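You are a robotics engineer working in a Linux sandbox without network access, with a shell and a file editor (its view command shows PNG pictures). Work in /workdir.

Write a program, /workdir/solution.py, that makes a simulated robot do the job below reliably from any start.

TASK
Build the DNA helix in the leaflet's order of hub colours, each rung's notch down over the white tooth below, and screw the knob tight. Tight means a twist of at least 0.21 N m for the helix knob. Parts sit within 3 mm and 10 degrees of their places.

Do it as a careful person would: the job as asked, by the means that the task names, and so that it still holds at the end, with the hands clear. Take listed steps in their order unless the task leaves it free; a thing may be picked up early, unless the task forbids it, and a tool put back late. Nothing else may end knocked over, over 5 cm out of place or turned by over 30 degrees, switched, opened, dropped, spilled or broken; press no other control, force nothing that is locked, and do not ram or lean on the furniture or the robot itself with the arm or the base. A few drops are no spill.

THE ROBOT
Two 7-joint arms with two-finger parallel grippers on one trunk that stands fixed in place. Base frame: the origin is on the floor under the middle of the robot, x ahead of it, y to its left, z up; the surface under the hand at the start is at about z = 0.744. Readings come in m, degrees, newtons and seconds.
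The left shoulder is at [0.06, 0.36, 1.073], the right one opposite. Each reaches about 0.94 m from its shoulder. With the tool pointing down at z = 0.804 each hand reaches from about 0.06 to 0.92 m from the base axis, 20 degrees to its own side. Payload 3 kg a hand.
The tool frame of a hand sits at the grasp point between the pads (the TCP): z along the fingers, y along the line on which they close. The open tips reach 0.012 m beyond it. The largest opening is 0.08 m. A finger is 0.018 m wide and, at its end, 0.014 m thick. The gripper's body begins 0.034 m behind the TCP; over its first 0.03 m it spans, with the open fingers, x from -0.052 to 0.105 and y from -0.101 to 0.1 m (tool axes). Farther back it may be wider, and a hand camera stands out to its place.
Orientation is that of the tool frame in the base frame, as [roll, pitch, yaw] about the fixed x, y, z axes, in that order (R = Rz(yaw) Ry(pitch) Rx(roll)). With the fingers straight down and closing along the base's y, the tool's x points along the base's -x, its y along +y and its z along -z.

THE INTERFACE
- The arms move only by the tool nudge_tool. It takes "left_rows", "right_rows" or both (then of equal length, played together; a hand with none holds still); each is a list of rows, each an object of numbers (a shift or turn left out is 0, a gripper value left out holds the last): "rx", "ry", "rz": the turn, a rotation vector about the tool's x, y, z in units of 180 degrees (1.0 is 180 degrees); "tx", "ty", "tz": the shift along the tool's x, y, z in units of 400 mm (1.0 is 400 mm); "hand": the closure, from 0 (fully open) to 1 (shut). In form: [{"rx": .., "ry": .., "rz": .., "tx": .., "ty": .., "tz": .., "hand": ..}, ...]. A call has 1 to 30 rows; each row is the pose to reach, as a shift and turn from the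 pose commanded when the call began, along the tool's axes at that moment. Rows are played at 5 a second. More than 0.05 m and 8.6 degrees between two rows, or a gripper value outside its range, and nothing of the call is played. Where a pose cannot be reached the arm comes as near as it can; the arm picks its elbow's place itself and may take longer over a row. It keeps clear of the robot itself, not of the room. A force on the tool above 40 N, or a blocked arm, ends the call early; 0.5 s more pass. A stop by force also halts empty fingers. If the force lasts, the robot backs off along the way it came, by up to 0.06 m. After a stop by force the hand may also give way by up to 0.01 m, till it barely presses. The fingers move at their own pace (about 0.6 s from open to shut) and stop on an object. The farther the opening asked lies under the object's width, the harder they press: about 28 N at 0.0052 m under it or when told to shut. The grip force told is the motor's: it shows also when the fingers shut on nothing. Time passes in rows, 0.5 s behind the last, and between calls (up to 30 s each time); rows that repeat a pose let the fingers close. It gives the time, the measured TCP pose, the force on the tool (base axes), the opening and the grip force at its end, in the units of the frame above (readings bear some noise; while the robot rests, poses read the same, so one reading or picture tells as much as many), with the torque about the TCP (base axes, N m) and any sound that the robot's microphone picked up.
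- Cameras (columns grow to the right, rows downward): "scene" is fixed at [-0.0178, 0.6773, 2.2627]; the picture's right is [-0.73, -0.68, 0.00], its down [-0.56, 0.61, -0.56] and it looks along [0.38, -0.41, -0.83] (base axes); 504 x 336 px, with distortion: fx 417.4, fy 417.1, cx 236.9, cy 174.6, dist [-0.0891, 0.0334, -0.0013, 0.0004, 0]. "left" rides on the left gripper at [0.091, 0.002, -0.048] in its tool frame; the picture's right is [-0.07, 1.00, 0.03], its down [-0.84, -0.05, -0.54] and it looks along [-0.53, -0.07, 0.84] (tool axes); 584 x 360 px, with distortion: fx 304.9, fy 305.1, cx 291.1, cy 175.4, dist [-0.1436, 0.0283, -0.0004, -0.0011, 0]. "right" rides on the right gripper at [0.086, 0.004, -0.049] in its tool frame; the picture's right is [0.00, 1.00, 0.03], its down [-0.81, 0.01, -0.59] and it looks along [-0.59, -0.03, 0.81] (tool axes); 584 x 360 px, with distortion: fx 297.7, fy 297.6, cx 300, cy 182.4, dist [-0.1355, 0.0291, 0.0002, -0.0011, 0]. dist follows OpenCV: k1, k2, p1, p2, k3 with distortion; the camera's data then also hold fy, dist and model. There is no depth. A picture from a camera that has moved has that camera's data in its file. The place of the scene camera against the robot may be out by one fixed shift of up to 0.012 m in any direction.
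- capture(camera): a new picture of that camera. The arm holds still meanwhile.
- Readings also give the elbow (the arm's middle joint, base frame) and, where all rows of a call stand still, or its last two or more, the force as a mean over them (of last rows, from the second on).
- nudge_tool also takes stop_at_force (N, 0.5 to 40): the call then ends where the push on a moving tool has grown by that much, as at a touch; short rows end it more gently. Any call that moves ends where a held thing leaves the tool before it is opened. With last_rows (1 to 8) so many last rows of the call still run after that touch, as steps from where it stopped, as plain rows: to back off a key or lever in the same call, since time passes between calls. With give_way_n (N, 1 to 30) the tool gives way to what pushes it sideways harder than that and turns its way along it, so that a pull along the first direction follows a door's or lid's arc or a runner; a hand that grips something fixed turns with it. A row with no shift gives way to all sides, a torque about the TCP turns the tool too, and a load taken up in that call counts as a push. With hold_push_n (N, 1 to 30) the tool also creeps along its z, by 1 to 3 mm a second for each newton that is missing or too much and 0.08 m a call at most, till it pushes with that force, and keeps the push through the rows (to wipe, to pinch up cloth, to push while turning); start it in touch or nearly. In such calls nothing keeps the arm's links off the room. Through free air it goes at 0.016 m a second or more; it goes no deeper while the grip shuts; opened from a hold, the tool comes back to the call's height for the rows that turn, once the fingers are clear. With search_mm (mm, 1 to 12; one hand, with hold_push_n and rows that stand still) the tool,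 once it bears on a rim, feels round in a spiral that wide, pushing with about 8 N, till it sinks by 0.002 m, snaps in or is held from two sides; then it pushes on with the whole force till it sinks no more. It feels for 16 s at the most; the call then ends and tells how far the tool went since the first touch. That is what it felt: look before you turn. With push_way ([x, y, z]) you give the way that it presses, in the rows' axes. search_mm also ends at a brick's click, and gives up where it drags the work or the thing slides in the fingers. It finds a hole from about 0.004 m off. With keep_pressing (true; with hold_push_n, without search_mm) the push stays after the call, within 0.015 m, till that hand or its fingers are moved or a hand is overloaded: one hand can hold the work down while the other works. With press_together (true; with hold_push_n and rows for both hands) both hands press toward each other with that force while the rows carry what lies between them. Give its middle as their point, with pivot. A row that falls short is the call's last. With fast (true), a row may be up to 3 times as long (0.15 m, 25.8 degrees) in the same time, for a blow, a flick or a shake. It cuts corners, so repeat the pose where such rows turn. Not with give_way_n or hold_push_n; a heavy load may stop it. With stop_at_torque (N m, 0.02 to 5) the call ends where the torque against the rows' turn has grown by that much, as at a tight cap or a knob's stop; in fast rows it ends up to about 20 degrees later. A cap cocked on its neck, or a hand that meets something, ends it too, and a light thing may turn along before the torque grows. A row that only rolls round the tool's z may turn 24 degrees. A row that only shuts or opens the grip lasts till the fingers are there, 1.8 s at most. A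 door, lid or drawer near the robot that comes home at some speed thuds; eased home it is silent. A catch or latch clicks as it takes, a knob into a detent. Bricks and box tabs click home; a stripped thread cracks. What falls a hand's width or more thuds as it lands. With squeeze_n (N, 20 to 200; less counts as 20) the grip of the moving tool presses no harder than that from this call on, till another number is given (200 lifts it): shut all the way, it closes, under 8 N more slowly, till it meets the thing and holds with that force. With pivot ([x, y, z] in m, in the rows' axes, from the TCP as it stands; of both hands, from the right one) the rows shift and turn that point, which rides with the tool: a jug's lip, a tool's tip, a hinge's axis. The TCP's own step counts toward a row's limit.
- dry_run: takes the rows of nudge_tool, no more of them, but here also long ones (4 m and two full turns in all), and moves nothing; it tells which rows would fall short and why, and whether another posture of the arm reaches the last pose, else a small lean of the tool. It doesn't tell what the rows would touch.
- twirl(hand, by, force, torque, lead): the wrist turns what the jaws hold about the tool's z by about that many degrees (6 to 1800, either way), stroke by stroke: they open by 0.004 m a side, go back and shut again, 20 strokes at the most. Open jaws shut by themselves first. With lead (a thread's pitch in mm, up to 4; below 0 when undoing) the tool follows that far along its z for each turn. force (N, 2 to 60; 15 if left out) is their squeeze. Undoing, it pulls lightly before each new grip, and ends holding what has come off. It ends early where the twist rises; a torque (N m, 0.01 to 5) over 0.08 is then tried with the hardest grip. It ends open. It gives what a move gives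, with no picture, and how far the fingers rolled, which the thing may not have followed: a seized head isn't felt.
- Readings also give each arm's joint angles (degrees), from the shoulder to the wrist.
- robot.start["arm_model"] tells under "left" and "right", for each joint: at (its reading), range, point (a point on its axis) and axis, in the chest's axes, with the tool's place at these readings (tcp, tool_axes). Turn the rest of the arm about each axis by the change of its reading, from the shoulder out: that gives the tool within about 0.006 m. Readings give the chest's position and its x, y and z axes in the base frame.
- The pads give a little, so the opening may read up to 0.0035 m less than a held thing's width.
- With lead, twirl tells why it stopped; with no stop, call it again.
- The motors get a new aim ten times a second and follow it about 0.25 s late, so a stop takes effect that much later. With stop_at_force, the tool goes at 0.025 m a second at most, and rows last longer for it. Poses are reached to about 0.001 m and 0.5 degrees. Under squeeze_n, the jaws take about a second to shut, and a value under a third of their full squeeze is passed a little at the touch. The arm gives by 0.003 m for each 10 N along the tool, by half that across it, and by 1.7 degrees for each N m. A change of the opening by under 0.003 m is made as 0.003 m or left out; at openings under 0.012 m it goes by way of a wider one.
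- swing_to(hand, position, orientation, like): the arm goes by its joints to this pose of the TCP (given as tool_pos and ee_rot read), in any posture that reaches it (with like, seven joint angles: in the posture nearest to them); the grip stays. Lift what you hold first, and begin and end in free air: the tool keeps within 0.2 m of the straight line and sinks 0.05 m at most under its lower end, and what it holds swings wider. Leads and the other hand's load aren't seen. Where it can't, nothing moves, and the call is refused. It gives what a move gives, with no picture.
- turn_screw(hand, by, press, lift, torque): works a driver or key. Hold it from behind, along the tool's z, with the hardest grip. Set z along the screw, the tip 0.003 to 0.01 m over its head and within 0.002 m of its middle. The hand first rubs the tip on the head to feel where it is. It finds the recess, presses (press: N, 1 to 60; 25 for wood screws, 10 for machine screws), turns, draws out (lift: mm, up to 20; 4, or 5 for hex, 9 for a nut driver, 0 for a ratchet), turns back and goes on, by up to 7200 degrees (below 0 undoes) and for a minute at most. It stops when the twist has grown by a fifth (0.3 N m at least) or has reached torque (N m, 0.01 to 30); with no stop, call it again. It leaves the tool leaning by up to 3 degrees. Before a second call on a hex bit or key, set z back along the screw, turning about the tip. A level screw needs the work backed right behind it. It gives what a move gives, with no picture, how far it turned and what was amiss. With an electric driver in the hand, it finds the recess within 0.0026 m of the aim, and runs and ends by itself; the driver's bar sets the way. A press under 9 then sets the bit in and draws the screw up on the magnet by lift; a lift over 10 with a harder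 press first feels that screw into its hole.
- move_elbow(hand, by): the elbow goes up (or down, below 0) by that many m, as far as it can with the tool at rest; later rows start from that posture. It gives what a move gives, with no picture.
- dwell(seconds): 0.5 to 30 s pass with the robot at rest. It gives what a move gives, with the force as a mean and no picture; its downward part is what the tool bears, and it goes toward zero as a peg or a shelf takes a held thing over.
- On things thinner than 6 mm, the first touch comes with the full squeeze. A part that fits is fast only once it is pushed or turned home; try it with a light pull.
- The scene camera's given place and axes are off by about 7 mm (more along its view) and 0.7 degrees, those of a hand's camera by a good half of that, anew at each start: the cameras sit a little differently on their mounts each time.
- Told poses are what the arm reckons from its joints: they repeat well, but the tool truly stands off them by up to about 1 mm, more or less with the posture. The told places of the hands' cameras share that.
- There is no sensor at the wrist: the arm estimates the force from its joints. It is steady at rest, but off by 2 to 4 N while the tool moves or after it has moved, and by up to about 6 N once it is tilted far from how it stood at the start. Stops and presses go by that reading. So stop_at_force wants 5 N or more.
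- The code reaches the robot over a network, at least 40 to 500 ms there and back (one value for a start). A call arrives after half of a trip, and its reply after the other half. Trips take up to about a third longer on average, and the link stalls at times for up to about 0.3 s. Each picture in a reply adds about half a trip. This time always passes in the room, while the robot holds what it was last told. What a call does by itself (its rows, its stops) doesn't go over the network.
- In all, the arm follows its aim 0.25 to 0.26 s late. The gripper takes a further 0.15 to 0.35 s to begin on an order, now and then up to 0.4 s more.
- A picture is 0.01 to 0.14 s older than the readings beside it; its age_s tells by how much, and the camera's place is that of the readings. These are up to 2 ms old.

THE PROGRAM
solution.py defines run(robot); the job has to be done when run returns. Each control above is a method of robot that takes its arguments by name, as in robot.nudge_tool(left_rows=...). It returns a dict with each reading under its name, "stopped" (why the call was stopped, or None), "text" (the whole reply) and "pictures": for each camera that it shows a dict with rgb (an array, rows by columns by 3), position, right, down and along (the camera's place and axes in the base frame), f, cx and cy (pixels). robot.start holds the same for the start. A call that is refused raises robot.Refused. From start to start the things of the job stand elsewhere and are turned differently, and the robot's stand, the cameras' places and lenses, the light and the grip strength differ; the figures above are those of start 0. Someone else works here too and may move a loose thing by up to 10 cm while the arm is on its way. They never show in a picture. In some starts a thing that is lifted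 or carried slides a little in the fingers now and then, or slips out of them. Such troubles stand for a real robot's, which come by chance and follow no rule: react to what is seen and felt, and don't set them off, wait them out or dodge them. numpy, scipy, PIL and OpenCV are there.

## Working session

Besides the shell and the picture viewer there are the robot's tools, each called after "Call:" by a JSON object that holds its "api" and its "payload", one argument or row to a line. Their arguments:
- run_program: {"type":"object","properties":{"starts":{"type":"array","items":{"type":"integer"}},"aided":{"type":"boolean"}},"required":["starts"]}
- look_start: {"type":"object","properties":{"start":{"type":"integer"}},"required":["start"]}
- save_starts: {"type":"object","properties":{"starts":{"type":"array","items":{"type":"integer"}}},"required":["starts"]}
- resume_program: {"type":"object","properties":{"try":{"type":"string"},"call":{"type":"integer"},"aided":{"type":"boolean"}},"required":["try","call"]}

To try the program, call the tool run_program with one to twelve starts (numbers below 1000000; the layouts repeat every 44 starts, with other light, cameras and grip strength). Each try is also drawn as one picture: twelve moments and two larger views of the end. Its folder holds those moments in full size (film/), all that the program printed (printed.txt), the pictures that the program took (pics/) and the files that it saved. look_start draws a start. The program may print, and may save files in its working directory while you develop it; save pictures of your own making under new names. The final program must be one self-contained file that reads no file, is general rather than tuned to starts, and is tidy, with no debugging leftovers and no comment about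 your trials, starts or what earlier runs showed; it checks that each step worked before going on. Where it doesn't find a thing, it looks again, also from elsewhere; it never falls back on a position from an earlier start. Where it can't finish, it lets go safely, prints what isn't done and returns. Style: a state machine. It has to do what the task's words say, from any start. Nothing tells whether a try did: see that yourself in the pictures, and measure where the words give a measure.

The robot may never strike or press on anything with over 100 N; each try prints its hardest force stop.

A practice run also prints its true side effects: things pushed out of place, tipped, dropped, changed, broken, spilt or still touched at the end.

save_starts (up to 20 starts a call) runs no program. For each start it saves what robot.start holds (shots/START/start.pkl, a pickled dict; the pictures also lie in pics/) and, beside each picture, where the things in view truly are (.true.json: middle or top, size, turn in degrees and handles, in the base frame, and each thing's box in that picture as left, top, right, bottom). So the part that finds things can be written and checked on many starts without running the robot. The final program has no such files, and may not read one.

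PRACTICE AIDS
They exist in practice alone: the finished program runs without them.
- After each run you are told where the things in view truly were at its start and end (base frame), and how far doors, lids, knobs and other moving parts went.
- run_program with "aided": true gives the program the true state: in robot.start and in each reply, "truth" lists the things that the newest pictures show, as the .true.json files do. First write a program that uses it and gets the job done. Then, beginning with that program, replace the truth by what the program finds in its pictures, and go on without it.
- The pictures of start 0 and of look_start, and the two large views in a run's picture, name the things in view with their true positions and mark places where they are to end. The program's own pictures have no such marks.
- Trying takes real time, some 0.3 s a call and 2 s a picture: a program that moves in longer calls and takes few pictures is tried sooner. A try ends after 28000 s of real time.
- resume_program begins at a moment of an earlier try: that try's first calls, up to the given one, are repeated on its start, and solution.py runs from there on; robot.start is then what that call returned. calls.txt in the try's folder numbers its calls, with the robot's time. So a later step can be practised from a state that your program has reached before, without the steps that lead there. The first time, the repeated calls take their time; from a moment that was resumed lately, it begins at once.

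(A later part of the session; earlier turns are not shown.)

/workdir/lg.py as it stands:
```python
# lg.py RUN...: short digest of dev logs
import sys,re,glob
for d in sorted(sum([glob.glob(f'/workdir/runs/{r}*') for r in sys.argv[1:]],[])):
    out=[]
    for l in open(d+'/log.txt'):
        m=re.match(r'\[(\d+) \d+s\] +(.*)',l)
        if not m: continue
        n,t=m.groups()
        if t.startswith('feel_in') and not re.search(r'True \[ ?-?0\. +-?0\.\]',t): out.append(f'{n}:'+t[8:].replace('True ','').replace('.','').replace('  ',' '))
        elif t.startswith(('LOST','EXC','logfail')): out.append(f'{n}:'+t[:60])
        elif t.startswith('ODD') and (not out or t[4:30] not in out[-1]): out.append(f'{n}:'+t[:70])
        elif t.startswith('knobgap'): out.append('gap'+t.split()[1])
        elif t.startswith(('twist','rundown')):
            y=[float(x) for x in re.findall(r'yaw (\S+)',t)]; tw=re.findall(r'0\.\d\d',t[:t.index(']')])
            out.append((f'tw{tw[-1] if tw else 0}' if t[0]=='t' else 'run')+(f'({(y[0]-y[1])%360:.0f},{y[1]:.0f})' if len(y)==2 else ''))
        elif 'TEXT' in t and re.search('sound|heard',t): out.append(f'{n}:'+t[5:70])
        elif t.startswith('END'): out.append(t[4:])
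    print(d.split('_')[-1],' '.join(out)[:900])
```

Call:
{"api": "run_program", "payload": {
  "starts": [6,27],
  "aided": true
}}

```text
start 6: the program ran to its end; ended at 1912 s after 1148 calls; force stops 0; side effects: none; picture: runs/024_start6/film.png
truly, at the start (base frame, m): helix stand middle [0.77, -0.123, 0.839], turned 163.0 degrees; helix rung middle [0.852, 0.037, 0.757], turned -106.0 degrees; helix rung middle [0.755, 0.229, 0.757], turned -76.0 degrees; helix rung middle [0.843, 0.183, 0.757], turned 114.0 degrees; helix rung middle [0.796, -0.433, 0.757], turned 68.0 degrees; helix rung middle [0.863, -0.283, 0.757], turned -68.0 degrees; helix rung middle [0.772, 0.037, 0.757], turned 57.0 degrees; helix rung middle [0.704, 0.064, 0.757], turned -114.0 degrees; helix rung middle [0.724, -0.291, 0.757], turned -68.0 degrees; helix rung middle [0.701, -0.42, 0.757], turned -90.0 degrees; helix rung middle [0.784, -0.305, 0.757], turned 107.0 degrees; helix knob middle [0.868, -0.433, 0.758], turned -180.0 degrees; left rung tray middle [0.795, 0.127, 0.752], turned -106.0 degrees; right rung tray middle [0.787, -0.369, 0.752], turned -93.0 degrees
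truly, at the end (base frame, m): helix stand middle [0.771, -0.121, 0.839], turned 162.0 degrees; helix rung middle [0.771, -0.121, 0.899], turned 88.0 degrees; helix rung middle [0.771, -0.121, 0.884], turned 52.0 degrees; helix rung middle [0.771, -0.121, 0.869], turned 16.0 degrees; helix rung middle [0.771, -0.121, 0.839], turned -56.0 degrees; helix rung middle [0.771, -0.121, 0.914], turned 123.0 degrees; helix rung middle [0.771, -0.121, 0.779], turned 157.0 degrees; helix rung middle [0.771, -0.121, 0.809], turned -128.0 degrees; helix rung middle [0.771, -0.121, 0.794], turned -167.0 degrees; helix rung middle [0.771, -0.121, 0.854], turned -20.0 degrees; helix rung middle [0.771, -0.121, 0.824], turned -92.0 degrees; helix knob middle [0.771, -0.121, 0.93], turned 169.0 degrees
[87] The leaflet's order: red, blue, green, yellow, yellow, red, green, blue, red, yellow
[307] The blue rung is not down over the tooth.
[423] FETCH: the right arm was stopped: stopped in row 5 (right hand): the held thing left the tool; the commanded pose is now the measured one
[454] FETCH: the yellow rung did not come into the hand
[907] FETCH: the right arm was stopped: stopped in row 27 (right hand): the held thing left the tool; the commanded pose is now the measured one
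[1148] The helix is built, and the knob took a twist of 0.34 N m.
calls 1148 clock 1912.4

start 27: the program ran to its end; ended at 1851 s after 1110 calls; force stops 0; side effects: none; picture: runs/024_start27/film.png
truly, at the start (base frame, m): helix stand middle [0.735, -0.248, 0.844], turned 9.0 degrees; helix rung middle [0.683, 0.044, 0.762], turned -67.0 degrees; helix rung middle [0.705, -0.579, 0.762], turned 78.0 degrees; helix rung middle [0.509, -0.61, 0.758], turned 104.0 degrees; helix rung middle [0.68, -0.084, 0.762], turned 85.0 degrees; helix rung middle [0.627, -0.587, 0.762], turned -73.0 degrees; helix rung middle [0.829, -0.054, 0.762], turned -69.0 degrees; helix rung middle [0.758, -0.061, 0.762], turned 93.0 degrees; helix rung middle [0.695, -0.456, 0.762], turned -114.0 degrees; helix rung middle [0.746, 0.085, 0.762], turned -66.0 degrees; helix rung middle [0.614, -0.449, 0.762], turned 87.0 degrees; helix knob middle [0.818, -0.638, 0.759], turned -3.0 degrees; right rung tray middle [0.697, -0.526, 0.756], turned -95.0 degrees; left rung tray middle [0.749, -0.003, 0.756], turned -85.0 degrees
truly, at the end (base frame, m): helix stand middle [0.738, -0.242, 0.844], turned 2.0 degrees; helix rung middle [0.738, -0.242, 0.784], turned 0.0 degrees; helix rung middle [0.738, -0.242, 0.799], turned 36.0 degrees; helix rung middle [0.738, -0.242, 0.814], turned 72.0 degrees; helix rung middle [0.738, -0.242, 0.844], turned 143.0 degrees; helix rung middle [0.738, -0.242, 0.829], turned 105.0 degrees; helix rung middle [0.738, -0.242, 0.903], turned -74.0 degrees; helix rung middle [0.738, -0.243, 0.873], turned -146.0 degrees; helix rung middle [0.738, -0.242, 0.888], turned -110.0 degrees; helix rung middle [0.738, -0.242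, 0.859], turned 178.0 degrees; helix rung middle [0.739, -0.242, 0.918], turned -39.0 degrees; helix knob middle [0.738, -0.242, 0.934], turned -87.0 degrees
[87] The leaflet's order: red, blue, green, yellow, yellow, red, green, blue, red, yellow
[340] FETCH: the right arm was stopped: stopped in row 6 (right hand): the held thing left the tool; the commanded pose is now the measured one
[563] ALIGN: the right arm was stopped: stopped in row 6 (right hand): the held thing left the tool; the commanded pose is now the measured one
[769] ALIGN: the yellow rung has slid in the fingers
[1110] The helix is built, and the knob took a twist of 0.26 N m.
calls 1110 clock 1850.5
```

```bash
cd /workdir; python lg.py 024
```

```text
start27 170:33 [-1 -0] 341:LOST yellow rung 0.0 564:LOST green rung 0.0 619:11 [-1 0] gap7.2 run(327,9) gap0.02 tw0.26(273,9) gap-0.52 tw0.24(271,2) gap-0.41 cpu 55
start6 277:11 [-2 0] 375:33 [-1 -0] 424:LOST yellow rung 0.0 809:33 [-1 -0] 908:LOST yellow rung 0.0 gap7.49 run(12,162) gap0.01 tw0.33(7,162) gap0.1 cpu 61
```

```bash
cd /workdir; cat > sh.sh <<'E'
#!/bin/bash
# sh.sh RUN a b [width]: short view of log lines between calls a and b
awk -v a=$2 -v b=$3 '{n=substr($1,2)+0} n>=a&&n<=b' /workdir/runs/$1/log.txt | grep -v capture | sed -E "s/ [0-9]+s\]/]/; s/nudge //; s/ T \[[^]]*\]//; s/ J \[[^]]*\]//; s/'stop_at_force': //; s/\{\}//; s/stopped in //; s/\((left|right) hand\): the//; s/  +/ /g; s/, /,/g" | cut -c1-${4:-150}
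E
chmod +x sh.sh; ./sh.sh 024_start6 262 283; ./sh.sh 024_start6 307 307 200; ./sh.sh 024_start6 422 424; grep -h "^\[\(44[0-9]\|45[0-4]\) " runs/024_start6/log.txt | grep -v "nudge\|capture\|move_" | cut -c1-200
```

```text
[262] l 1 [0.6927,0.0555,1.0479] [-179.8,32.1,108.2] F [1.4,0.0,-1.8] op 0.0802 
[263] fit sight_held d [ 0.8 0. -0.2] [-0. 1.5 -0. ] sup 0.74 110 | at [ 0.7697 -0.1221 0.9289] -161.9 true [0.771,-0.122,0.938] yaw -162.0 tilt 0 z [
[264] r 4 [0.7367,-0.133,0.9393] [-179.9,27.2,-161.9] F [-2.7,-3.3,3.2] op 0.0114 
[265] r 8 {6.0} [0.7366,-0.1329,0.9367] [-179.9,27.0,-161.8] F [-0.5,-1.6,1.6] op 0.0114 STOP row 4 force on the tool changed by as much as was asked;
[266] r 3 [0.7366,-0.1327,0.9382] [-179.9,27.0,-161.9] F [-0.1,-3.2,-0.5] op 0.0114 
[267] r 8 {6.0} [0.7363,-0.1328,0.936] [-179.8,27.2,-161.9] F [-0.1,-1.2,1.0] op 0.0114 STOP row 5 force on the tool changed by as much as was asked; 
[268] r 7 {6.0} [0.7362,-0.1328,0.936] [-180.0,27.3,-162.1] F [-3.3,-2.8,-0.3] op 0.0114 STOP row 6 force on the tool changed by as much as was asked;
[269] r 3 [0.7371,-0.1322,0.9372] [179.7,26.5,-162.1] F [-3.3,-3.9,-0.9] op 0.0114 
[270] r 8 {6.0} [0.737,-0.1322,0.9368] [179.8,26.9,-162.2] F [-4.3,-4.4,-0.1] op 0.0114 STOP row 6 force on the tool changed by as much as was asked; 
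[271] r 3 [0.7369,-0.1325,0.9369] [179.9,26.6,-161.9] F [-3.7,-3.7,-2.4] op 0.0114 
[272] r 8 {6.0} [0.7368,-0.1327,0.9365] [179.9,26.8,-161.8] F [-2.5,-3.4,1.2] op 0.0114 STOP row 4 force on the tool changed by as much as was asked; 
[273] r 3 [0.7375,-0.1315,0.9371] [-179.7,26.7,-161.9] F [-5.3,-4.0,-2.4] op 0.0114 
[274] r 8 {6.0} [0.7369,-0.1322,0.9366] [-179.7,26.8,-161.9] F [-3.9,-4.4,0.1] op 0.0114 STOP row 5 force on the tool changed by as much as was asked;
[275] r 3 [0.7362,-0.1326,0.9368] [-180.0,27.0,-162.0] F [2.2,-4.1,-1.6] op 0.0114 
[276] r 8 {6.0} [0.7362,-0.1324,0.9357] [-179.8,27.4,-162.1] F [-0.9,-3.8,0.4] op 0.0114 STOP row 5 force on the tool changed by as much as was asked;
[277] r 7 {6.0} [0.7359,-0.1327,0.935] [179.8,27.8,-162.1] F [0.1,-3.5,5.3] op 0.0114 
[277] feel_in 11 True [-2. 0.]
[278] r 26 {8.0} [0.7361,-0.1329,0.9207] [179.8,27.4,-162.2] F [1.6,-3.2,3.0] op 0.0114 STOP row 4 force on the tool changed by as much as was asked; 
[279] r 30 {8.0} [0.7362,-0.1329,0.9201] [179.7,27.4,-162.2] F [2.0,-1.6,0.7] op 0.0114 STOP row 9 force on the tool changed by as much as was asked; 
[280] r 30 {6.0} [0.7362,-0.1328,0.9201] [179.7,27.2,-162.2] F [2.4,-2.3,-0.5] op 0.0114 STOP row 5 force on the tool changed by as much as was asked;
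[281] r 1 [0.7337,-0.1311,0.9197] [179.5,26.5,-161.7] F [0.6,-1.1,-0.1] op 0.0266 
[282] r 1 [0.7339,-0.1315,0.9198] [179.5,26.5,-161.8] F [0.1,-0.4,-0.5] op 0.0266 
[283] r 8 [0.7018,-0.1419,0.9873] [179.5,26.5,-161.8] F [0.4,-0.8,-2.0] op 0.0266 
[283] STATE check_rung level 1
[307] threaded blue 6 0.62 1091 (array([-0.2,1.9,3.3]),array([-5.6,-1.8,1.5])) true [0.771,-0.122,0.798] yaw 170.0 tilt 4 z [0.785,0.81] goal yaw 168.0
[307] found_threaded Thing(p=array([ 0.7703,-0.1212,0.7883]),yaw=np.float64(169.53662288061014),colour='blue') 0.7822684983340003
[307] STATE reseat level 1
[307] PRINT The blue rung is not down over the tooth.
[422] r 6 [0.7928,-0.3346,0.8112] [-179.9,-0.3,-72.7] F [-1.3,-0.7,-1.6] op 0.0114 
[422] pick True right w 0.0114 tilt 0.0 op 0.028 cost 0.0 true [0.784,-0.305,0.807] yaw 108.0 tilt 0 z [0.797,0.816]
[423] r 26 [0.7003,-0.3386,0.8135] [-179.8,-0.1,-72.7] F [-0.1,1.6,-0.2] op 0.0 STOP row 5 held thing left the tool; the commanded pose is now the 
[423] PRINT FETCH: the right arm was stopped: row 5 held thing left the tool; the commanded pose is now the measured one
[423] STATE recover level 3
[424] l 2 {8.0} [0.3769,0.448,1.0735] [-179.9,0.1,-179.6] F [-2.4,0.1,-1.4] op 0.0802 
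[424] LOST yellow rung 0.0
[444 688s] stock True 7 rungs 2 trays; stand [ 0.7704 -0.1193  0.744 ] knob [ 0.87   -0.4338  0.748 ] true [0.868, -0.433, 0.758] yaw -180.0 tilt 0 z [0.748, 0.769]
[444 688s] STATE fetch level 3
[447 694s] close yellow [ 0.7439 -0.3195  0.748 ] 88.6 true [0.744, -0.319, 0.757] yaw 88.0 tilt 0 z [0.748, 0.767]
[454 705s] fit pick_up d [ 4.7 -0.1  0. ] [ 0.  0. -0.] sup 0.01 193 | at [ 0.7441 -0.3149  0.748 ] 88.6 true [0.794, -0.297, 0.757] yaw 89.0 tilt 0 z [0.748, 0.767]
[454 705s] pick False right w 0.0114 tilt 0.0 op 0.028 cost 0.0 true [0.794, -0.297, 0.757] yaw 89.0 tilt 0 z [0.748, 0.767]
[454 705s] PRINT FETCH: the yellow rung did not come into the hand
[454 705s] STATE recover level 3
```

```bash
cd /workdir && ./sh.sh 024_start6 906 907; ./sh.sh 024_start27 339 340; ./sh.sh 024_start27 562 563;  ./sh.sh 024_start27 762 778 190
```

```text
[906] r 6 [0.865,-0.3382,0.8123] [179.8,7.8,-158.3] F [0.1,-1.2,-0.6] op 0.0072 
[906] pick True right w 0.008 tilt 8.0 op 0.024 cost 3.13 true [0.863,-0.282,0.807] yaw -67.0 tilt 0 z [0.797,0.817]
[907] r 30 [0.5592,-0.064,0.8106] [180.0,8.2,-10.2] F [-1.9,-2.2,-1.3] op 0.0 STOP row 27 held thing left the tool; the commanded pose is now th 
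[907] PRINT FETCH: the right arm was stopped: row 27 held thing left the tool; the commanded pose is now the measured one
[907] STATE recover level 9
[339] r 1 [0.4814,-0.1478,0.7654] [-179.9,26.9,-152.3] F [1.5,1.1,0.5] op 0.0115 
[340] r 6 [0.4803,-0.1482,0.8148] [-179.9,26.8,-152.3] F [1.7,-0.1,0.1] op 0.0 STOP row 6 held thing left the tool; the commanded pose is now the 
[340] PRINT FETCH: the right arm was stopped: row 6 held thing left the tool; the commanded pose is now the measured one
[340] STATE recover level 3
[562] r 6 [0.4766,-0.1335,0.8138] [179.9,27.2,-179.1] F [1.6,0.1,1.3] op 0.0115 
[562] pick True right w 0.0114 tilt 27.0 op 0.026 cost 0.0 true [0.512,-0.133,0.807] yaw -179.0 tilt 0 z [0.798,0.817]
[562] STATE align level 6
[563] r 17 [0.5572,-0.181,0.8818] [-179.7,27.0,-164.1] F [1.6,-0.6,0.8] op 0.0 STOP row 6 held thing left the tool; the commanded pose is now the 
[563] PRINT ALIGN: the right arm was stopped: row 6 held thing left the tool; the commanded pose is now the measured one
[563] STATE recover level 6
[762] l 1 [0.5054,-0.0989,0.7651] [-179.8,27.1,101.7] F [-1.3,-0.5,1.0] op 0.0115 
[763] l 6 [0.5055,-0.0985,0.8151] [-179.7,27.1,101.7] F [-2.0,-0.7,0.7] op 0.0115 
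[763] pick True left w 0.0114 tilt 27.0 op 0.026 cost 0.0 true [0.512,-0.134,0.808] yaw -79.0 tilt 0 z [0.798,0.817]
[763] STATE align level 9
[764] l 15 [0.7048,-0.2289,0.9844] [-179.9,26.9,150.3] F [-3.1,-0.8,-1.8] op 0.0115 
[765] l 4 [0.7048,-0.2287,0.9639] [-179.9,26.9,150.3] F [-1.5,-1.3,0.0] op 0.0115 
[766] r 11 [0.6431,-0.4004,1.0834] [179.7,32.1,-120.2] F [2.4,-0.2,0.7] op 0.0801 
[767] move_ r 0 {'hand': 'right','by': 0.3} [0.6426,-0.401,1.0834] [179.7,32.1,-120.2] F [2.6,0.1,0.6] op 0.0801 
[768] r 1 [0.6426,-0.401,1.0834] [179.7,32.1,-120.2] F [2.6,0.2,0.4] op 0.0801 
[769] fit sight_held d [ 1.7 -0. -6. ] [-0. 3. -0.] sup 0.73 128 | at [ 0.7374 -0.2479 0.942 ] -29.9 true [0.736,-0.247,0.954] yaw -30.0 tilt 4 z [0.94,0.967]
[769] PRINT ALIGN: the yellow rung has slid in the fingers
[769] STATE recover level 9
[770] l 4 {8.0} [0.705,-0.2292,0.9743] [-179.9,26.9,150.3] F [-2.1,-1.0,0.4] op 0.0115 
[771] r 2 {8.0} [0.6428,-0.4009,1.0834] [179.7,32.1,-120.2] F [2.8,0.1,0.4] op 0.0801 
[772] r 11 [0.38,-0.4505,1.0778] [-180.0,0.3,-180.0] F [1.2,0.2,0.8] op 0.0801 
[773] l 16 [0.4892,-0.1051,0.8141] [-180.0,27.1,133.0] F [-3.0,0.2,1.5] op 0.0115 
[774] l 4 [0.4892,-0.1055,0.7793] [-180.0,27.1,133.0] F [-2.6,-1.1,1.4] op 0.0115 
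[775] l 12 {6.0} [0.4893,-0.106,0.7658] [179.9,27.3,132.9] F [-2.2,-0.3,1.9] op 0.0115 
[776] l 1 [0.4893,-0.106,0.7644] [179.9,27.3,132.5] F [-2.3,-0.7,0.6] op 0.0255 
[777] l 1 [0.4894,-0.106,0.7646] [179.9,27.3,132.4] F [-2.3,-0.7,0.7] op 0.0255 
[778] l 6 [0.4889,-0.1048,0.8141] [179.9,27.3,132.5] F [-3.1,0.1,-0.1] op 0.0255 
```

```bash
cd /workdir && ls && wc -l src/*.py && cat mk.sh && cat src/p1_geometry.py
```

```text
__pycache__
base.py
dev.py
e1.py
ed.py
lg.py
lp.sh
mk.sh
mont.py
off.py
pics
res.py
runs
sh.sh
shots
solution.py
src
start0
summ.py
tmp
tools.py
up.py
vt.py
  149 src/p1_geometry.py
  577 src/p2_vision.py
  433 src/p3_motion.py
  803 src/p4_job.py
 1962 total
#!/bin/bash
# mk.sh [dev] : builds solution.py
cd /workdir; cat src/p1_*.py src/p2_*.py src/p3_*.py src/p4_*.py > solution.py
if [ "$1" = dev ]; then cat dev.py >> solution.py; [ -n "$2" ] && cat "$2" >> solution.py; fi
python -m py_compile solution.py && wc -l solution.py
"""Builds the DNA helix in the leaflet's order and screws the knob tight.

Each rung is fetched from its tray and laid on the bare table, taken again by one bar with
the hand leaning away from the hub (so that the hand passes the rod), lined up over the rod
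while the other hand's camera watches, and led all the way down on to the tooth below.
Lengths are in metres, angles in degrees, and places in the base frame unless told otherwise.
"""
from collections import Counter, namedtuple
from dataclasses import dataclass, field, replace
from enum import Enum, auto
from functools import cached_property, lru_cache
from heapq import heappop, heappush
from itertools import count, product

import cv2
import numpy as np
from scipy.ndimage import gaussian_filter1d, maximum_filter1d
from scipy.optimize import least_squares
from scipy.spatial.transform import Rotation

# ---------------------------------------------------------------------------- the kit
# A rung's own frame: origin under the hub, the bar of the hub's colour along -x, the notch
# along -y. The stand's frame is that of the lowest rung, at the height of the table.
RUNG_COUNT = 10
TWIST, NOTCH = 36.0, -90.0
HUB_RADIUS, HUB_HEIGHT, HOLE_RADIUS = 0.016, 0.015, 0.0045
BAR_ROOT, BAR_END, BAR_HALF, BAR_LOW, BAR_HIGH = 0.0155, 0.049, 0.0056, 0.002, 0.0116
RUNG_HALF, CAP_ORBIT, CAP_HALF = 0.058, 0.053, 0.0165
TOOTH_ORBIT, TOOTH_HEIGHT = 0.012, 0.004
BASE_RADIUS, BASE_HEIGHT, COLLAR_TOP = 0.0648, 0.0145, 0.026
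ROD_RADIUS, ROD_TOP, THREAD_LENGTH, PITCH = 0.004, 0.191, 0.016, 0.00125
KNOB_RADIUS, KNOB_HEIGHT, STEM_RADIUS, STEM_HEIGHT = 0.016, 0.021, 0.007, 0.007
TRAY_HALF, TRAY_FLOOR, TRAY_RIM, TRAY_WALL = (0.155, 0.1125), 0.004, 0.016, 0.003
SHEET_WIDTH, SHEET_LEAN = 0.42, 28.0
HEADER_HEIGHT, HEADER_END, LETTER_SIZE = 0.2545, 0.18, 0.00784
PARTNER = {"red": "green", "green": "red", "blue": "yellow", "yellow": "blue"}
HUE = {"red": 33.0, "yellow": 78.0, "green": 160.0, "blue": 251.0}
TRAY_HUE = 72.0

# ---------------------------------------------------------------------------- geometry
UP = np.array([0.0, 0.0, 1.0])
FINGERS_DOWN = np.diag([-1.0, 1.0, -1.0])


def wrap(angle):
    return (angle + 180.0) % 360.0 - 180.0


def unit(vector):
    return vector / np.linalg.norm(vector)


def heading(angle):
    """The level unit vector(s) at this bearing."""
    angle = np.radians(angle)
    return np.stack([np.cos(angle), np.sin(angle), np.zeros_like(angle)], axis=-1)


def bearing(vector):
    return np.degrees(np.arctan2(vector[1], vector[0]))


def gap(a, b):
    """The level distance between two points."""
    return float(np.hypot(a[0] - b[0], a[1] - b[1]))


def turned(yaw=0.0, pitch=0.0, roll=0.0):
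    """Rz(yaw) Ry(pitch) Rx(roll)."""
    angles = np.radians([yaw, pitch, roll])
    (cz, cy, cx), (sz, sy, sx) = np.cos(angles), np.sin(angles)
    return np.array([[cz * cy, cz * sy * sx - sz * cx, cz * sy * cx + sz * sx],
                     [sz * cy, sz * sy * sx + cz * cx, sz * sy * cx - cz * sx],
                     [-sy, cy * sx, cy * cx]])


class Frame(namedtuple("Frame", "R p")):
    """A rigid placement: axes as the columns of R, origin p."""

    def __call__(self, points):
        return np.asarray(points) @ self.R.T + self.p

    def __matmul__(self, inner):
        return Frame(self.R @ inner.R, self(inner.p))

    def inverse(self):
        return Frame(self.R.T, -self.R.T @ self.p)


def placed(p, yaw=0.0, pitch=0.0, roll=0.0):
    return Frame(turned(yaw, pitch, roll), np.asarray(p, float))


@dataclass(eq=False)
class Thing:
    """Something that stands upright: p is the middle of its underside."""
    p: np.ndarray
    yaw: float = 0.0
    colour: str = ""

    @property
    def frame(self):
        return placed(self.p, self.yaw)

    @property
    def name(self):
        return f"{self.colour} rung" if self.colour else "knob"

    def turnings(self):
        """The knob, which has no colour, is round and may be taken as turned any way."""
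        return [self] if self.colour else [replace(self, yaw=yaw) for yaw in range(0, 360, 20)]


@dataclass(frozen=True, eq=False)
class Pose:
    """A place of the TCP. At yaw 0 the hand's camera looks along +x; a positive tilt swings
    the fingers forward, which brings the camera down. Yaw counts on past a half turn."""
    p: np.ndarray
    yaw: float
    tilt: float = 0.0
    roll: float = 0.0

    @staticmethod
    def of(frame, near):
        """The pose of a tool's frame, with its yaw counted near the one given."""
        angles = Rotation.from_matrix(frame.R @ FINGERS_DOWN).as_euler("ZYX", degrees=True)
        return Pose(frame.p, near + wrap(angles[0] - near), -angles[1], angles[2])

    @cached_property
    def frame(self):
        return Frame(turned(self.yaw, -self.tilt, self.roll) @ FINGERS_DOWN, self.p)

    def shifted(self, shift):
        return replace(self, p=self.p + shift)

    def at_height(self, z):
        return self.shifted(UP * (z - self.p[2]))

    def backed_off(self, distance):
        return self.shifted(-self.frame.R[:, 2] * distance)

    def towards(self, goal, step, turn):
        """Evenly spaced poses up to the goal, no more than step and turn apart."""
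        swing = np.array([goal.yaw - self.yaw, goal.tilt - self.tilt, goal.roll - self.roll])
        shift = goal.p - self.p
        steps = int(np.ceil(max(np.linalg.norm(shift) / step, np.linalg.norm(swing) / turn, 1)))
        start = np.array([self.yaw, self.tilt, self.roll])
        return [Pose(self.p + shift * share, *(start + swing * share))
                for share in np.arange(1, steps + 1) / steps]
```

```bash
cd /workdir && cat src/p3_motion.py
```

```text
# ---------------------------------------------------------------------------- the room
class Trouble(Exception):
    """A step did not work."""


def cloud(xs, ys, zs, pad):
    return [(*point, pad) for point in product(xs, ys, zs)]


@lru_cache
def hand_cloud(opening):
    """Points of the hand in the tool's frame, each with the room that it wants around it.
    Only the first TIP_POINTS may come near the floor."""
    def fingers(xs, depths, zs, pad):
        return cloud(xs, np.outer((-1, 1), opening / 2 + np.array(depths)).ravel(), zs, pad)

    return np.array(
        fingers(np.linspace(-0.009, 0.009, 5), np.linspace(0, 0.014, 4), (0.012, 0.006, 0), 0.001)
        + fingers((-0.009, 0, 0.009), (0, 0.009, 0.018), (-0.008, -0.016), 0.002)
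        + fingers((-0.01, 0.01), (0, 0.013, 0.026), (-0.028,), 0.004)
        + cloud((-0.022, 0, 0.022), np.linspace(-0.09, 0.09, 11), (-0.044, -0.07, -0.1), 0.012)
        + cloud((-0.046,), (-0.01, 0, 0.01), (-0.05, -0.075), 0.008)
        + cloud((0.079,), (-0.016, -0.005, 0.005, 0.016), (-0.034,), 0.004)
        + cloud((0.092,), (-0.016, -0.005, 0.005, 0.016), (-0.047,), 0.004)
        + cloud((0.105,), (-0.016, -0.005, 0.005, 0.016), (-0.06,), 0.004)
        + [(0.075, 0, -0.07, 0.018), (0.05, 0, -0.09, 0.018),
           (0, 0, -0.14, 0.06), (0, 0, -0.21, 0.075)])


TIP_POINTS = 120
RUNG_CLOUD = np.array(cloud(np.linspace(-0.05, 0.05, 7), (-0.011, 0.011), (0.008,), 0.008))
KNOB_CLOUD = np.array([(0.0, 0.0, 0.012, 0.016)])
Solid = namedtuple("Solid", "frame half rounding")


def post(foot, radius, height):
    return Solid(placed(foot), (radius, radius, height), radius)


def rung_solids(rung):
    frame = rung.frame
    return [post(rung.p, HUB_RADIUS, HUB_HEIGHT + TOOTH_HEIGHT),
            Solid(frame, (CAP_ORBIT, 0.006, 0.012), 0.0),
            *(Solid(frame @ placed((side * CAP_ORBIT, 0.0, 0.0)), (0.005, CAP_HALF, 0.015), 0.003)
              for side in (-1, 1))]


def tray_solids(tray):
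    long, wide = TRAY_HALF
    walls = [((side * (long - TRAY_WALL / 2), 0.0, 0.0), (TRAY_WALL / 2, wide, TRAY_RIM))
             for side in (-1, 1)]
    walls += [((0.0, side * (wide - TRAY_WALL / 2), 0.0), (long, TRAY_WALL / 2, TRAY_RIM))
              for side in (-1, 1)]
    return [Solid(tray.frame @ placed(middle), half, 0.0) for middle, half in walls]


class Obstacles:
    """Boxes with rounded upright edges, over a floor."""

    def __init__(self, solids, floor):
        self.floor = floor
        self.axes = np.array([solid.frame.R for solid in solids])
        self.middles = np.array([solid.frame.p for solid in solids])
        self.halves = np.array([solid.half for solid in solids])
        self.roundings = np.array([solid.rounding for solid in solids])

    def distance(self, points):
        """From each point to the nearest box, up to 0.12."""
        middle = points.mean(axis=0)
        spans = np.linalg.norm(self.halves, axis=1) + np.linalg.norm(points - middle, axis=1).max()
        near = np.linalg.norm(self.middles - middle, axis=1) < spans + 0.12
        rounding = self.roundings[near, None]
        out = np.abs((points - self.middles[near, None]) @ self.axes[near]) - self.halves[near, None]
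        x, y, z = out[..., 0] + rounding, out[..., 1] + rounding, out[..., 2]
        level = np.hypot(np.maximum(x, 0), np.maximum(y, 0)) - rounding
        return np.hypot(np.maximum(level, 0), np.maximum(z, 0)).min(axis=0, initial=0.12)

    def clearance(self, arm, pose, opening, load=None):
        """The room that the arm and its load (a cloud in the tool's frame) have to spare."""
        hand, forearm = hand_cloud(round(opening, 3)), arm.forearm(pose)
        spots = hand if load is None else np.vstack([hand, load])
        points = pose.frame(spots[:, :3])
        return min(np.min(self.distance(points) - spots[:, 3]),
                   np.min(self.distance(forearm[:, :3]) - forearm[:, 3]),
                   np.min((points[:, 2] - self.floor - spots[:, 3])[TIP_POINTS:len(hand)]))


@dataclass
class Room:
    """What is known of the table and the things on it. The stack holds the rungs that are set;
    rod_taken says that one more part is, or may be, on the rod."""
    table: float = 0.744
    stand: Thing = None
    sheet: Frame = None
    knob: Thing = None
    trays: list = field(default_factory=list)
    rungs: list = field(default_factory=list)
    stack: list = field(default_factory=list)
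    rod_taken: bool = False

    def patch(self):
        """The middle and the half sizes of the part of the table that the arms can reach."""
        return np.array([0.65, -0.08, self.table]), 0.33, 0.66

    def ground(self, p):
        """The point of the table or of a tray's floor under p."""
        inside = any(np.all(np.abs(tray.frame.inverse()(p)[:2]) < TRAY_HALF) for tray in self.trays)
        return np.array([p[0], p[1], self.table + TRAY_FLOOR * inside])

    def seat(self, level):
        """The point on the rod's axis where the rung of this level rests."""
        return self.stand.p + UP * (COLLAR_TOP + HUB_HEIGHT * level)

    def stack_top(self):
        return COLLAR_TOP + HUB_HEIGHT * len(self.stack) + 0.025 * self.rod_taken

    def stack_parts(self):
        return [drum(RUNG_HALF, COLLAR_TOP, self.stack_top())] if self.stack else []

    def is_free(self, p, margin):
        """Whether p lies off the stand and this far from the middle lines of the known rungs."""
        spines = [rung.frame(np.linspace((-0.04, 0, 0), (0.04, 0, 0), 9)) for rung in self.rungs]
        return (gap(p, self.stand.p) > BASE_RADIUS
                and all(gap(p, point) > margin for spine in spines for point in spine))

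    def add(self, thing):
        if thing.colour:
            self.rungs.append(thing)
        else:
            self.knob = thing

    def remove(self, thing):
        if thing.colour:
            self.rungs.remove(thing)
        else:
            self.knob = None

    def screens(self):
        """What stands up from the table and may hide, or be mistaken for, a loose thing."""
        parts = []
        if self.sheet:
            sheet = block((0.0,), np.linspace(-0.5, 0.5, 9) * SHEET_WIDTH, np.linspace(-0.28, 0.01, 7))
            parts += moved([sheet], self.sheet @ placed(np.zeros(3), 0.0, SHEET_LEAN))
        return parts + moved(self.stack_parts(), self.stand.frame)

    def obstacles(self, without=None):
        """All that the hands must keep off, but for one thing. Of the stand, the base and the
        bare rod always count."""
        if self.stand is None:
            everything = Solid(placed((0.8, 0.0, self.table)), (0.4, 1.0, 0.28), 0.0)
            return Obstacles([everything], self.table)
        # Until the leaflet is found, all the room behind the stand counts as taken.
        sheet = self.sheet or placed(self.stand.p + (0.2, 0.0, HEADER_HEIGHT))
        width = SHEET_WIDTH / 2 + 0.015 if self.sheet else 0.6
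        slope = sheet @ placed(np.zeros(3), 0.0, SHEET_LEAN) @ placed((0.094, 0.0, -0.175))
        solids = [Solid(slope, (0.1, width, 0.2), 0.0),
                  Solid(sheet @ placed((0.33, 0.0, 0.0)), (0.3, 1.5, 1.5), 0.0),
                  post(self.stand.p, BASE_RADIUS + 0.002, 0.017)]
        if without is self.stand:
            solids.append(post(self.stand.p, ROD_RADIUS, ROD_TOP))
        else:
            solids += [post(self.stand.p, HUB_RADIUS, COLLAR_TOP + TOOTH_HEIGHT),
                       post(self.stand.p, 0.012, ROD_TOP + 0.003)]
        if without is not self.stand and (self.stack or self.rod_taken):
            solids.append(post(self.stand.p, RUNG_HALF + 0.003, self.stack_top()))
        if self.knob not in (None, without):
            solids.append(post(self.knob.p, KNOB_RADIUS + 0.001, KNOB_HEIGHT))
        solids += [solid for rung in self.rungs if rung is not without
                   for solid in rung_solids(rung)]
        solids += [solid for tray in self.trays for solid in tray_solids(tray)]
        return Obstacles(solids, self.table + 0.002)


# ---------------------------------------------------------------------------- grips
@dataclass(frozen=True, eq=False)
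class Grip:
    """A way to hold a thing: the TCP's pose in the thing's frame, how wide the fingers come
    down, what the opening reads once they hold, and how much it is disliked."""
    local: Pose
    opening: float
    width: float
    cost: float = 0.0

    def on(self, thing):
        return Pose(thing.frame(self.local.p), thing.yaw + self.local.yaw, self.local.tilt)

    def load(self, thing):
        """The held thing's cloud in the tool's frame."""
        spots = RUNG_CLOUD if thing.colour else KNOB_CLOUD
        return np.column_stack([self.local.frame.inverse()(spots[:, :3]), spots[:, 3]])


def pinch(spot, yaw, tilt, tips=0.0013):
    """The pose that has the fingers' lowest corners this high and their ends around the spot."""
    sine, cosine = np.sin(np.radians(tilt)), np.cos(np.radians(tilt))
    height = tips + 0.012 * cosine + 0.009 * abs(sine)
    return Pose(spot - heading(yaw) * 0.0095 * sine + UP * height, yaw, tilt)


# The rod passes the hand only if it holds a bar and leans well away from the hub.
THREADING_GRIPS = [Grip(pinch(-0.0312 * heading(yaw), yaw, 27.0), 0.026, 0.0114)
                   for yaw in (0.0, 180.0)]
SCREWING_GRIP = Grip(pinch(np.zeros(3), 0.0, 0.0, 0.0065), 0.05, 0.031)
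TILTS = (0.0, 8.0, 14.0, 20.0, 27.0, -15.0, -27.0)


@lru_cache
def carrying_grips(is_rung):
    """Grips that will do to bring a thing to a better place, the best liked first."""
    grips = []
    if not is_rung:
        for tilt, tips, opening in product(TILTS, (0.0055, 0.0142), (0.05, 0.041)):
            cost = abs(tilt) / 30 + (opening < 0.05) / 2 + (tips > 0.01) * (1 + abs(tilt) / 10)
            grips.append(Grip(pinch(np.zeros(3), 0.0, tilt, tips), opening, 0.031, cost))
        return sorted(grips, key=lambda grip: grip.cost)
    for side, yaw, tilt in product((-1, 1), (0.0, 180.0), TILTS):
        lean = abs(tilt) / 60
        for opening, aside, cost in ((0.028, 0, 0.0), (0.021, 0, 0.3), (0.018, 0, 0.7),
                                     (0.018, 0.001, 0.9), (0.018, -0.001, 0.9)):
            spot = np.array([side * 0.0312, aside, 0.0])
            grips.append(Grip(pinch(spot, yaw, tilt), opening, 0.0114, cost + lean))
        grips += [Grip(pinch(np.zeros(3), yaw + side * skew, tilt), 0.042, 0.031, 2.0 + lean)
                  for skew in (12.0, 28.0)]
        for end, (opening, cost) in product((1, -1), ((0.024, 1.0), (0.018, 1.4))):
            # A cap rises towards its anticlockwise end, which is the easier one to hold.
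            spot = side * np.array([CAP_ORBIT - 0.0005, end * 0.018, 0.0])
            grips.append(Grip(pinch(spot, yaw + 90.0, tilt), opening, 0.008,
                              cost + lean + (end < 0) * (1.2 + 6 * lean)))
    return sorted(grips, key=lambda grip: grip.cost)


# ---------------------------------------------------------------------------- the arms
OPEN = 0.08
UPPER_ARM, LOWER_ARM = 0.327, 0.393
HAND_BALLS = np.array([(0, -0.06, -0.07, 0.055), (0, 0, -0.07, 0.06), (0, 0.06, -0.07, 0.055),
                       (0, -0.035, -0.01, 0.035), (0, 0.035, -0.01, 0.035),
                       (0.085, 0, -0.055, 0.035), (0, 0, -0.14, 0.06), (0, 0, -0.22, 0.07)])
# How far from the wrist towards the elbow, how far to the left, and the radius.
FOREARM_BALLS = np.array([(0.0, 0.0, 0.075), (0.0, 0.08, 0.075), (0.06, 0.085, 0.065),
                          (0.12, 0.07, 0.065), (0.18, 0.03, 0.075), (0.25, 0.0, 0.08),
                          (0.32, 0.0, 0.08), (0.39, 0.0, 0.08)])


class Arm:
    """One arm with its hand and camera. The readings are shared with the other arm."""

    def __init__(self, robot, readings, side):
        self.robot, self.readings, self.side = robot, readings, side
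        self.sign = 1 if side == "left" else -1
        self.shoulder = np.array([0.06, 0.36 * self.sign, readings["chest position"][2]])
        self.aim = Pose(np.zeros(3), 0.0)
        self.resume()
        self.opening = OPEN
        self.held = self.grip = None
        picture = robot.capture(camera=side)["pictures"][side]
        self.mount = self.tool().inverse() @ told_frame(picture)
        self.cast = np.ones(3)
        self.fix = placed(np.zeros(3))

    def reading(self, name):
        return np.array(self.readings[f"{self.side}_{name}"], float)

    def call(self, control, **arguments):
        """Runs a control, keeps its readings, and tells why it stopped, if it did."""
        try:
            reply = getattr(self.robot, control)(**arguments)
        except self.robot.Refused as refusal:
            raise Trouble(f"the {self.side} arm refused {control}: {refusal}") from refusal
        self.readings.update(reply)
        return reply["stopped"]

    def tool(self):
        return placed(self.reading("tool_pos"), *self.reading("ee_rot")[::-1])

    def resume(self):
        """Takes the measured pose as the commanded one."""
        self.aim = Pose.of(self.tool(), self.aim.yaw)

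    def miss(self, pose):
        """How far the tool is off this pose, a degree counting as 1.5 mm."""
        error = pose.frame.inverse() @ self.tool()
        return max(np.linalg.norm(error.p),
                   0.0015 * np.degrees(Rotation.from_matrix(error.R).magnitude()))

    # ---- reach
    def wrist(self, pose):
        along = pose.frame.R[:, 2]
        flange = pose.p - 0.207 * along
        inward = self.shoulder - flange
        return flange + 0.088 * unit(inward - along * (inward @ along))

    def twist(self, pose):
        """How far the last joint is from the middle of its travel."""
        return pose.yaw - bearing(pose.p - self.shoulder) + 45.0 * self.sign

    def spare_reach(self, pose):
        stretch = np.linalg.norm(self.wrist(pose) - self.shoulder)
        return min(0.717 - stretch, stretch - 0.25)

    def reaches(self, pose, spare=0.0):
        return abs(self.twist(pose)) < 135.0 and self.spare_reach(pose) >= spare

    def unwound(self, pose):
        """The same pose with its yaw counted so that the last joint can follow."""
        twist = self.twist(pose)
        return replace(pose, yaw=pose.yaw + wrap(twist) - twist)

    def forearm(self, pose):
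        """Balls (x, y, z, radius) that cover the wrist and the forearm, with the elbow up."""
        wrist = self.wrist(pose)
        way = unit(wrist - self.shoulder)
        stretch = min(np.linalg.norm(wrist - self.shoulder), 0.719)
        along = (stretch ** 2 + UPPER_ARM ** 2 - LOWER_ARM ** 2) / (2 * stretch)
        rise = np.sqrt(max(UPPER_ARM ** 2 - along ** 2, 0.0))
        back = unit(self.shoulder + way * along + unit(UP - way * way[2]) * rise - wrist)
        left = unit(np.cross(pose.frame.R[:, 2], back))
        return np.column_stack([wrist + FOREARM_BALLS[:, :2] @ (back, left), FOREARM_BALLS[:, 2]])

    def bulk(self, pose):
        hand = np.column_stack([pose.frame(HAND_BALLS[:, :3]), HAND_BALLS[:, 3]])
        return np.vstack([hand, self.forearm(pose)])

    def apart(self, pose, other, other_pose=None):
        """The gap between this arm at that pose and the other arm."""
        mine, theirs = self.bulk(pose)[:, None], other.bulk(other_pose or other.aim)
        spans = np.linalg.norm(mine[..., :3] - theirs[:, :3], axis=2)
        return np.min(spans - mine[..., 3] - theirs[:, 3])

    # ---- moving
    def play(self, poses, closure=None, **options):
        """Plays poses as rows, and tells why the robot stopped, if it did."""
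        for first in range(0, len(poses), 30):
            rows = []
            for pose in poses[first:first + 30]:
                step = self.aim.frame.inverse() @ pose.frame
                turn = Rotation.from_matrix(step.R).as_rotvec() / np.pi
                rows.append(dict(zip(("tx", "ty", "tz", "rx", "ry", "rz"),
                                     map(float, (*step.p / 0.4, *turn)))))
                if closure is not None:
                    rows[-1]["hand"] = closure
            stopped = self.call("nudge_tool", **{f"{self.side}_rows": rows}, **options)
            self.aim = poses[first + len(rows) - 1]
            if stopped:
                self.resume()
                return stopped
        return None

    def move(self, *goals, step=0.04, within=0.004):
        """Goes through free air by way of these poses, and makes sure that it arrives."""
        for _ in range(3):
            poses = [self.aim]
            for goal in goals:
                poses += poses[-1].towards(goal, step, 7.5)
            stopped = self.play(poses[1:] + poses[-1:])
            if stopped:
                raise Trouble(f"the {self.side} arm was stopped: {stopped}")
            if self.miss(goals[-1]) > within:
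                self.play([self.aim] * 2)
            if self.miss(goals[-1]) <= within:
                return
            self.raise_elbow()
            self.resume()
            goals = goals[-1:]
        if self.miss(goals[-1]) > within + 0.002:
            raise Trouble(f"the {self.side} arm does not get to {goals[-1].p.round(3)}")

    def raise_elbow(self):
        """Left to itself, the elbow wanders aside move by move, till a joint meets its stop."""
        if abs(self.reading("joint angles")[2]) > 28.0:
            self.call("move_elbow", hand=self.side, by=0.3)

    def untangle(self):
        """Swings a wound-up arm back into a plain posture. This needs room all round the hand."""
        joints = self.reading("joint angles")
        if max(abs(joints[2]), abs(joints[4])) > 60.0:
            turn = -self.sign * bearing(self.aim.p - self.shoulder)
            self.call("swing_to", hand=self.side, position=self.reading("tool_pos").tolist(),
                      orientation=self.reading("ee_rot").tolist(),
                      like=[turn, -30.0, 0.0, 150.0, 0.0, 60.0, turn])
            self.resume()

    def feel_to(self, goal, step=0.003, force=8.0):
        """Creeps to the goal. False if something is in the way. The force reading wanders, so
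        a stop counts only if the hand gets no farther when it tries again."""
        for _ in range(6):
            before = self.aim.p
            if not self.play(self.aim.towards(goal, step, 1.5) + [goal], stop_at_force=force):
                return True
            if np.linalg.norm(self.aim.p - before) < 0.002:
                break
            step = min(step, 0.001)
        return False

    def spread(self, opening):
        """Sets the fingers to this opening; 0 grips. Returns what the opening then reads."""
        self.opening = opening
        self.play([self.aim], closure=1.0 - opening / OPEN)
        self.play([self.aim], closure=1.0 - opening / OPEN)
        return float(self.reading("opening"))

    def holds(self):
        return self.held is not None and abs(self.reading("opening") - self.grip.width) < 0.0035

    def held_frame(self):
        return self.tool() @ self.grip.local.frame.inverse()

    def load(self):
        return None if self.held is None else self.grip.load(self.held)

    # ---- seeing
    def facing(self, target, distance, yaw, tilt):
        """The pose from which the camera has the target a little short of its picture's middle."""
        axes = Pose(np.zeros(3), yaw, tilt).frame.R
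        sight = axes @ self.mount.R @ unit(np.array([0.0, -0.05, 1.0]))
        return self.unwound(Pose(target - sight * distance - axes @ self.mount.p, yaw, tilt))

    def fingers(self, margin):
        return moved(finger_parts(float(self.reading("opening")), margin), self.tool())

    def snap(self):
        """A picture, with the fingers' places in it."""
        self.play([self.aim])
        picture = self.robot.capture(camera=self.side)["pictures"][self.side]
        return picture, self.fingers(0.006)

    def develop(self, shot, screens=()):
        picture, fingers = shot
        return View(picture, told_frame(picture) @ self.fix, self.cast, [*fingers, *screens])

    def view(self, screens=()):
        return self.develop(self.snap(), screens)
```

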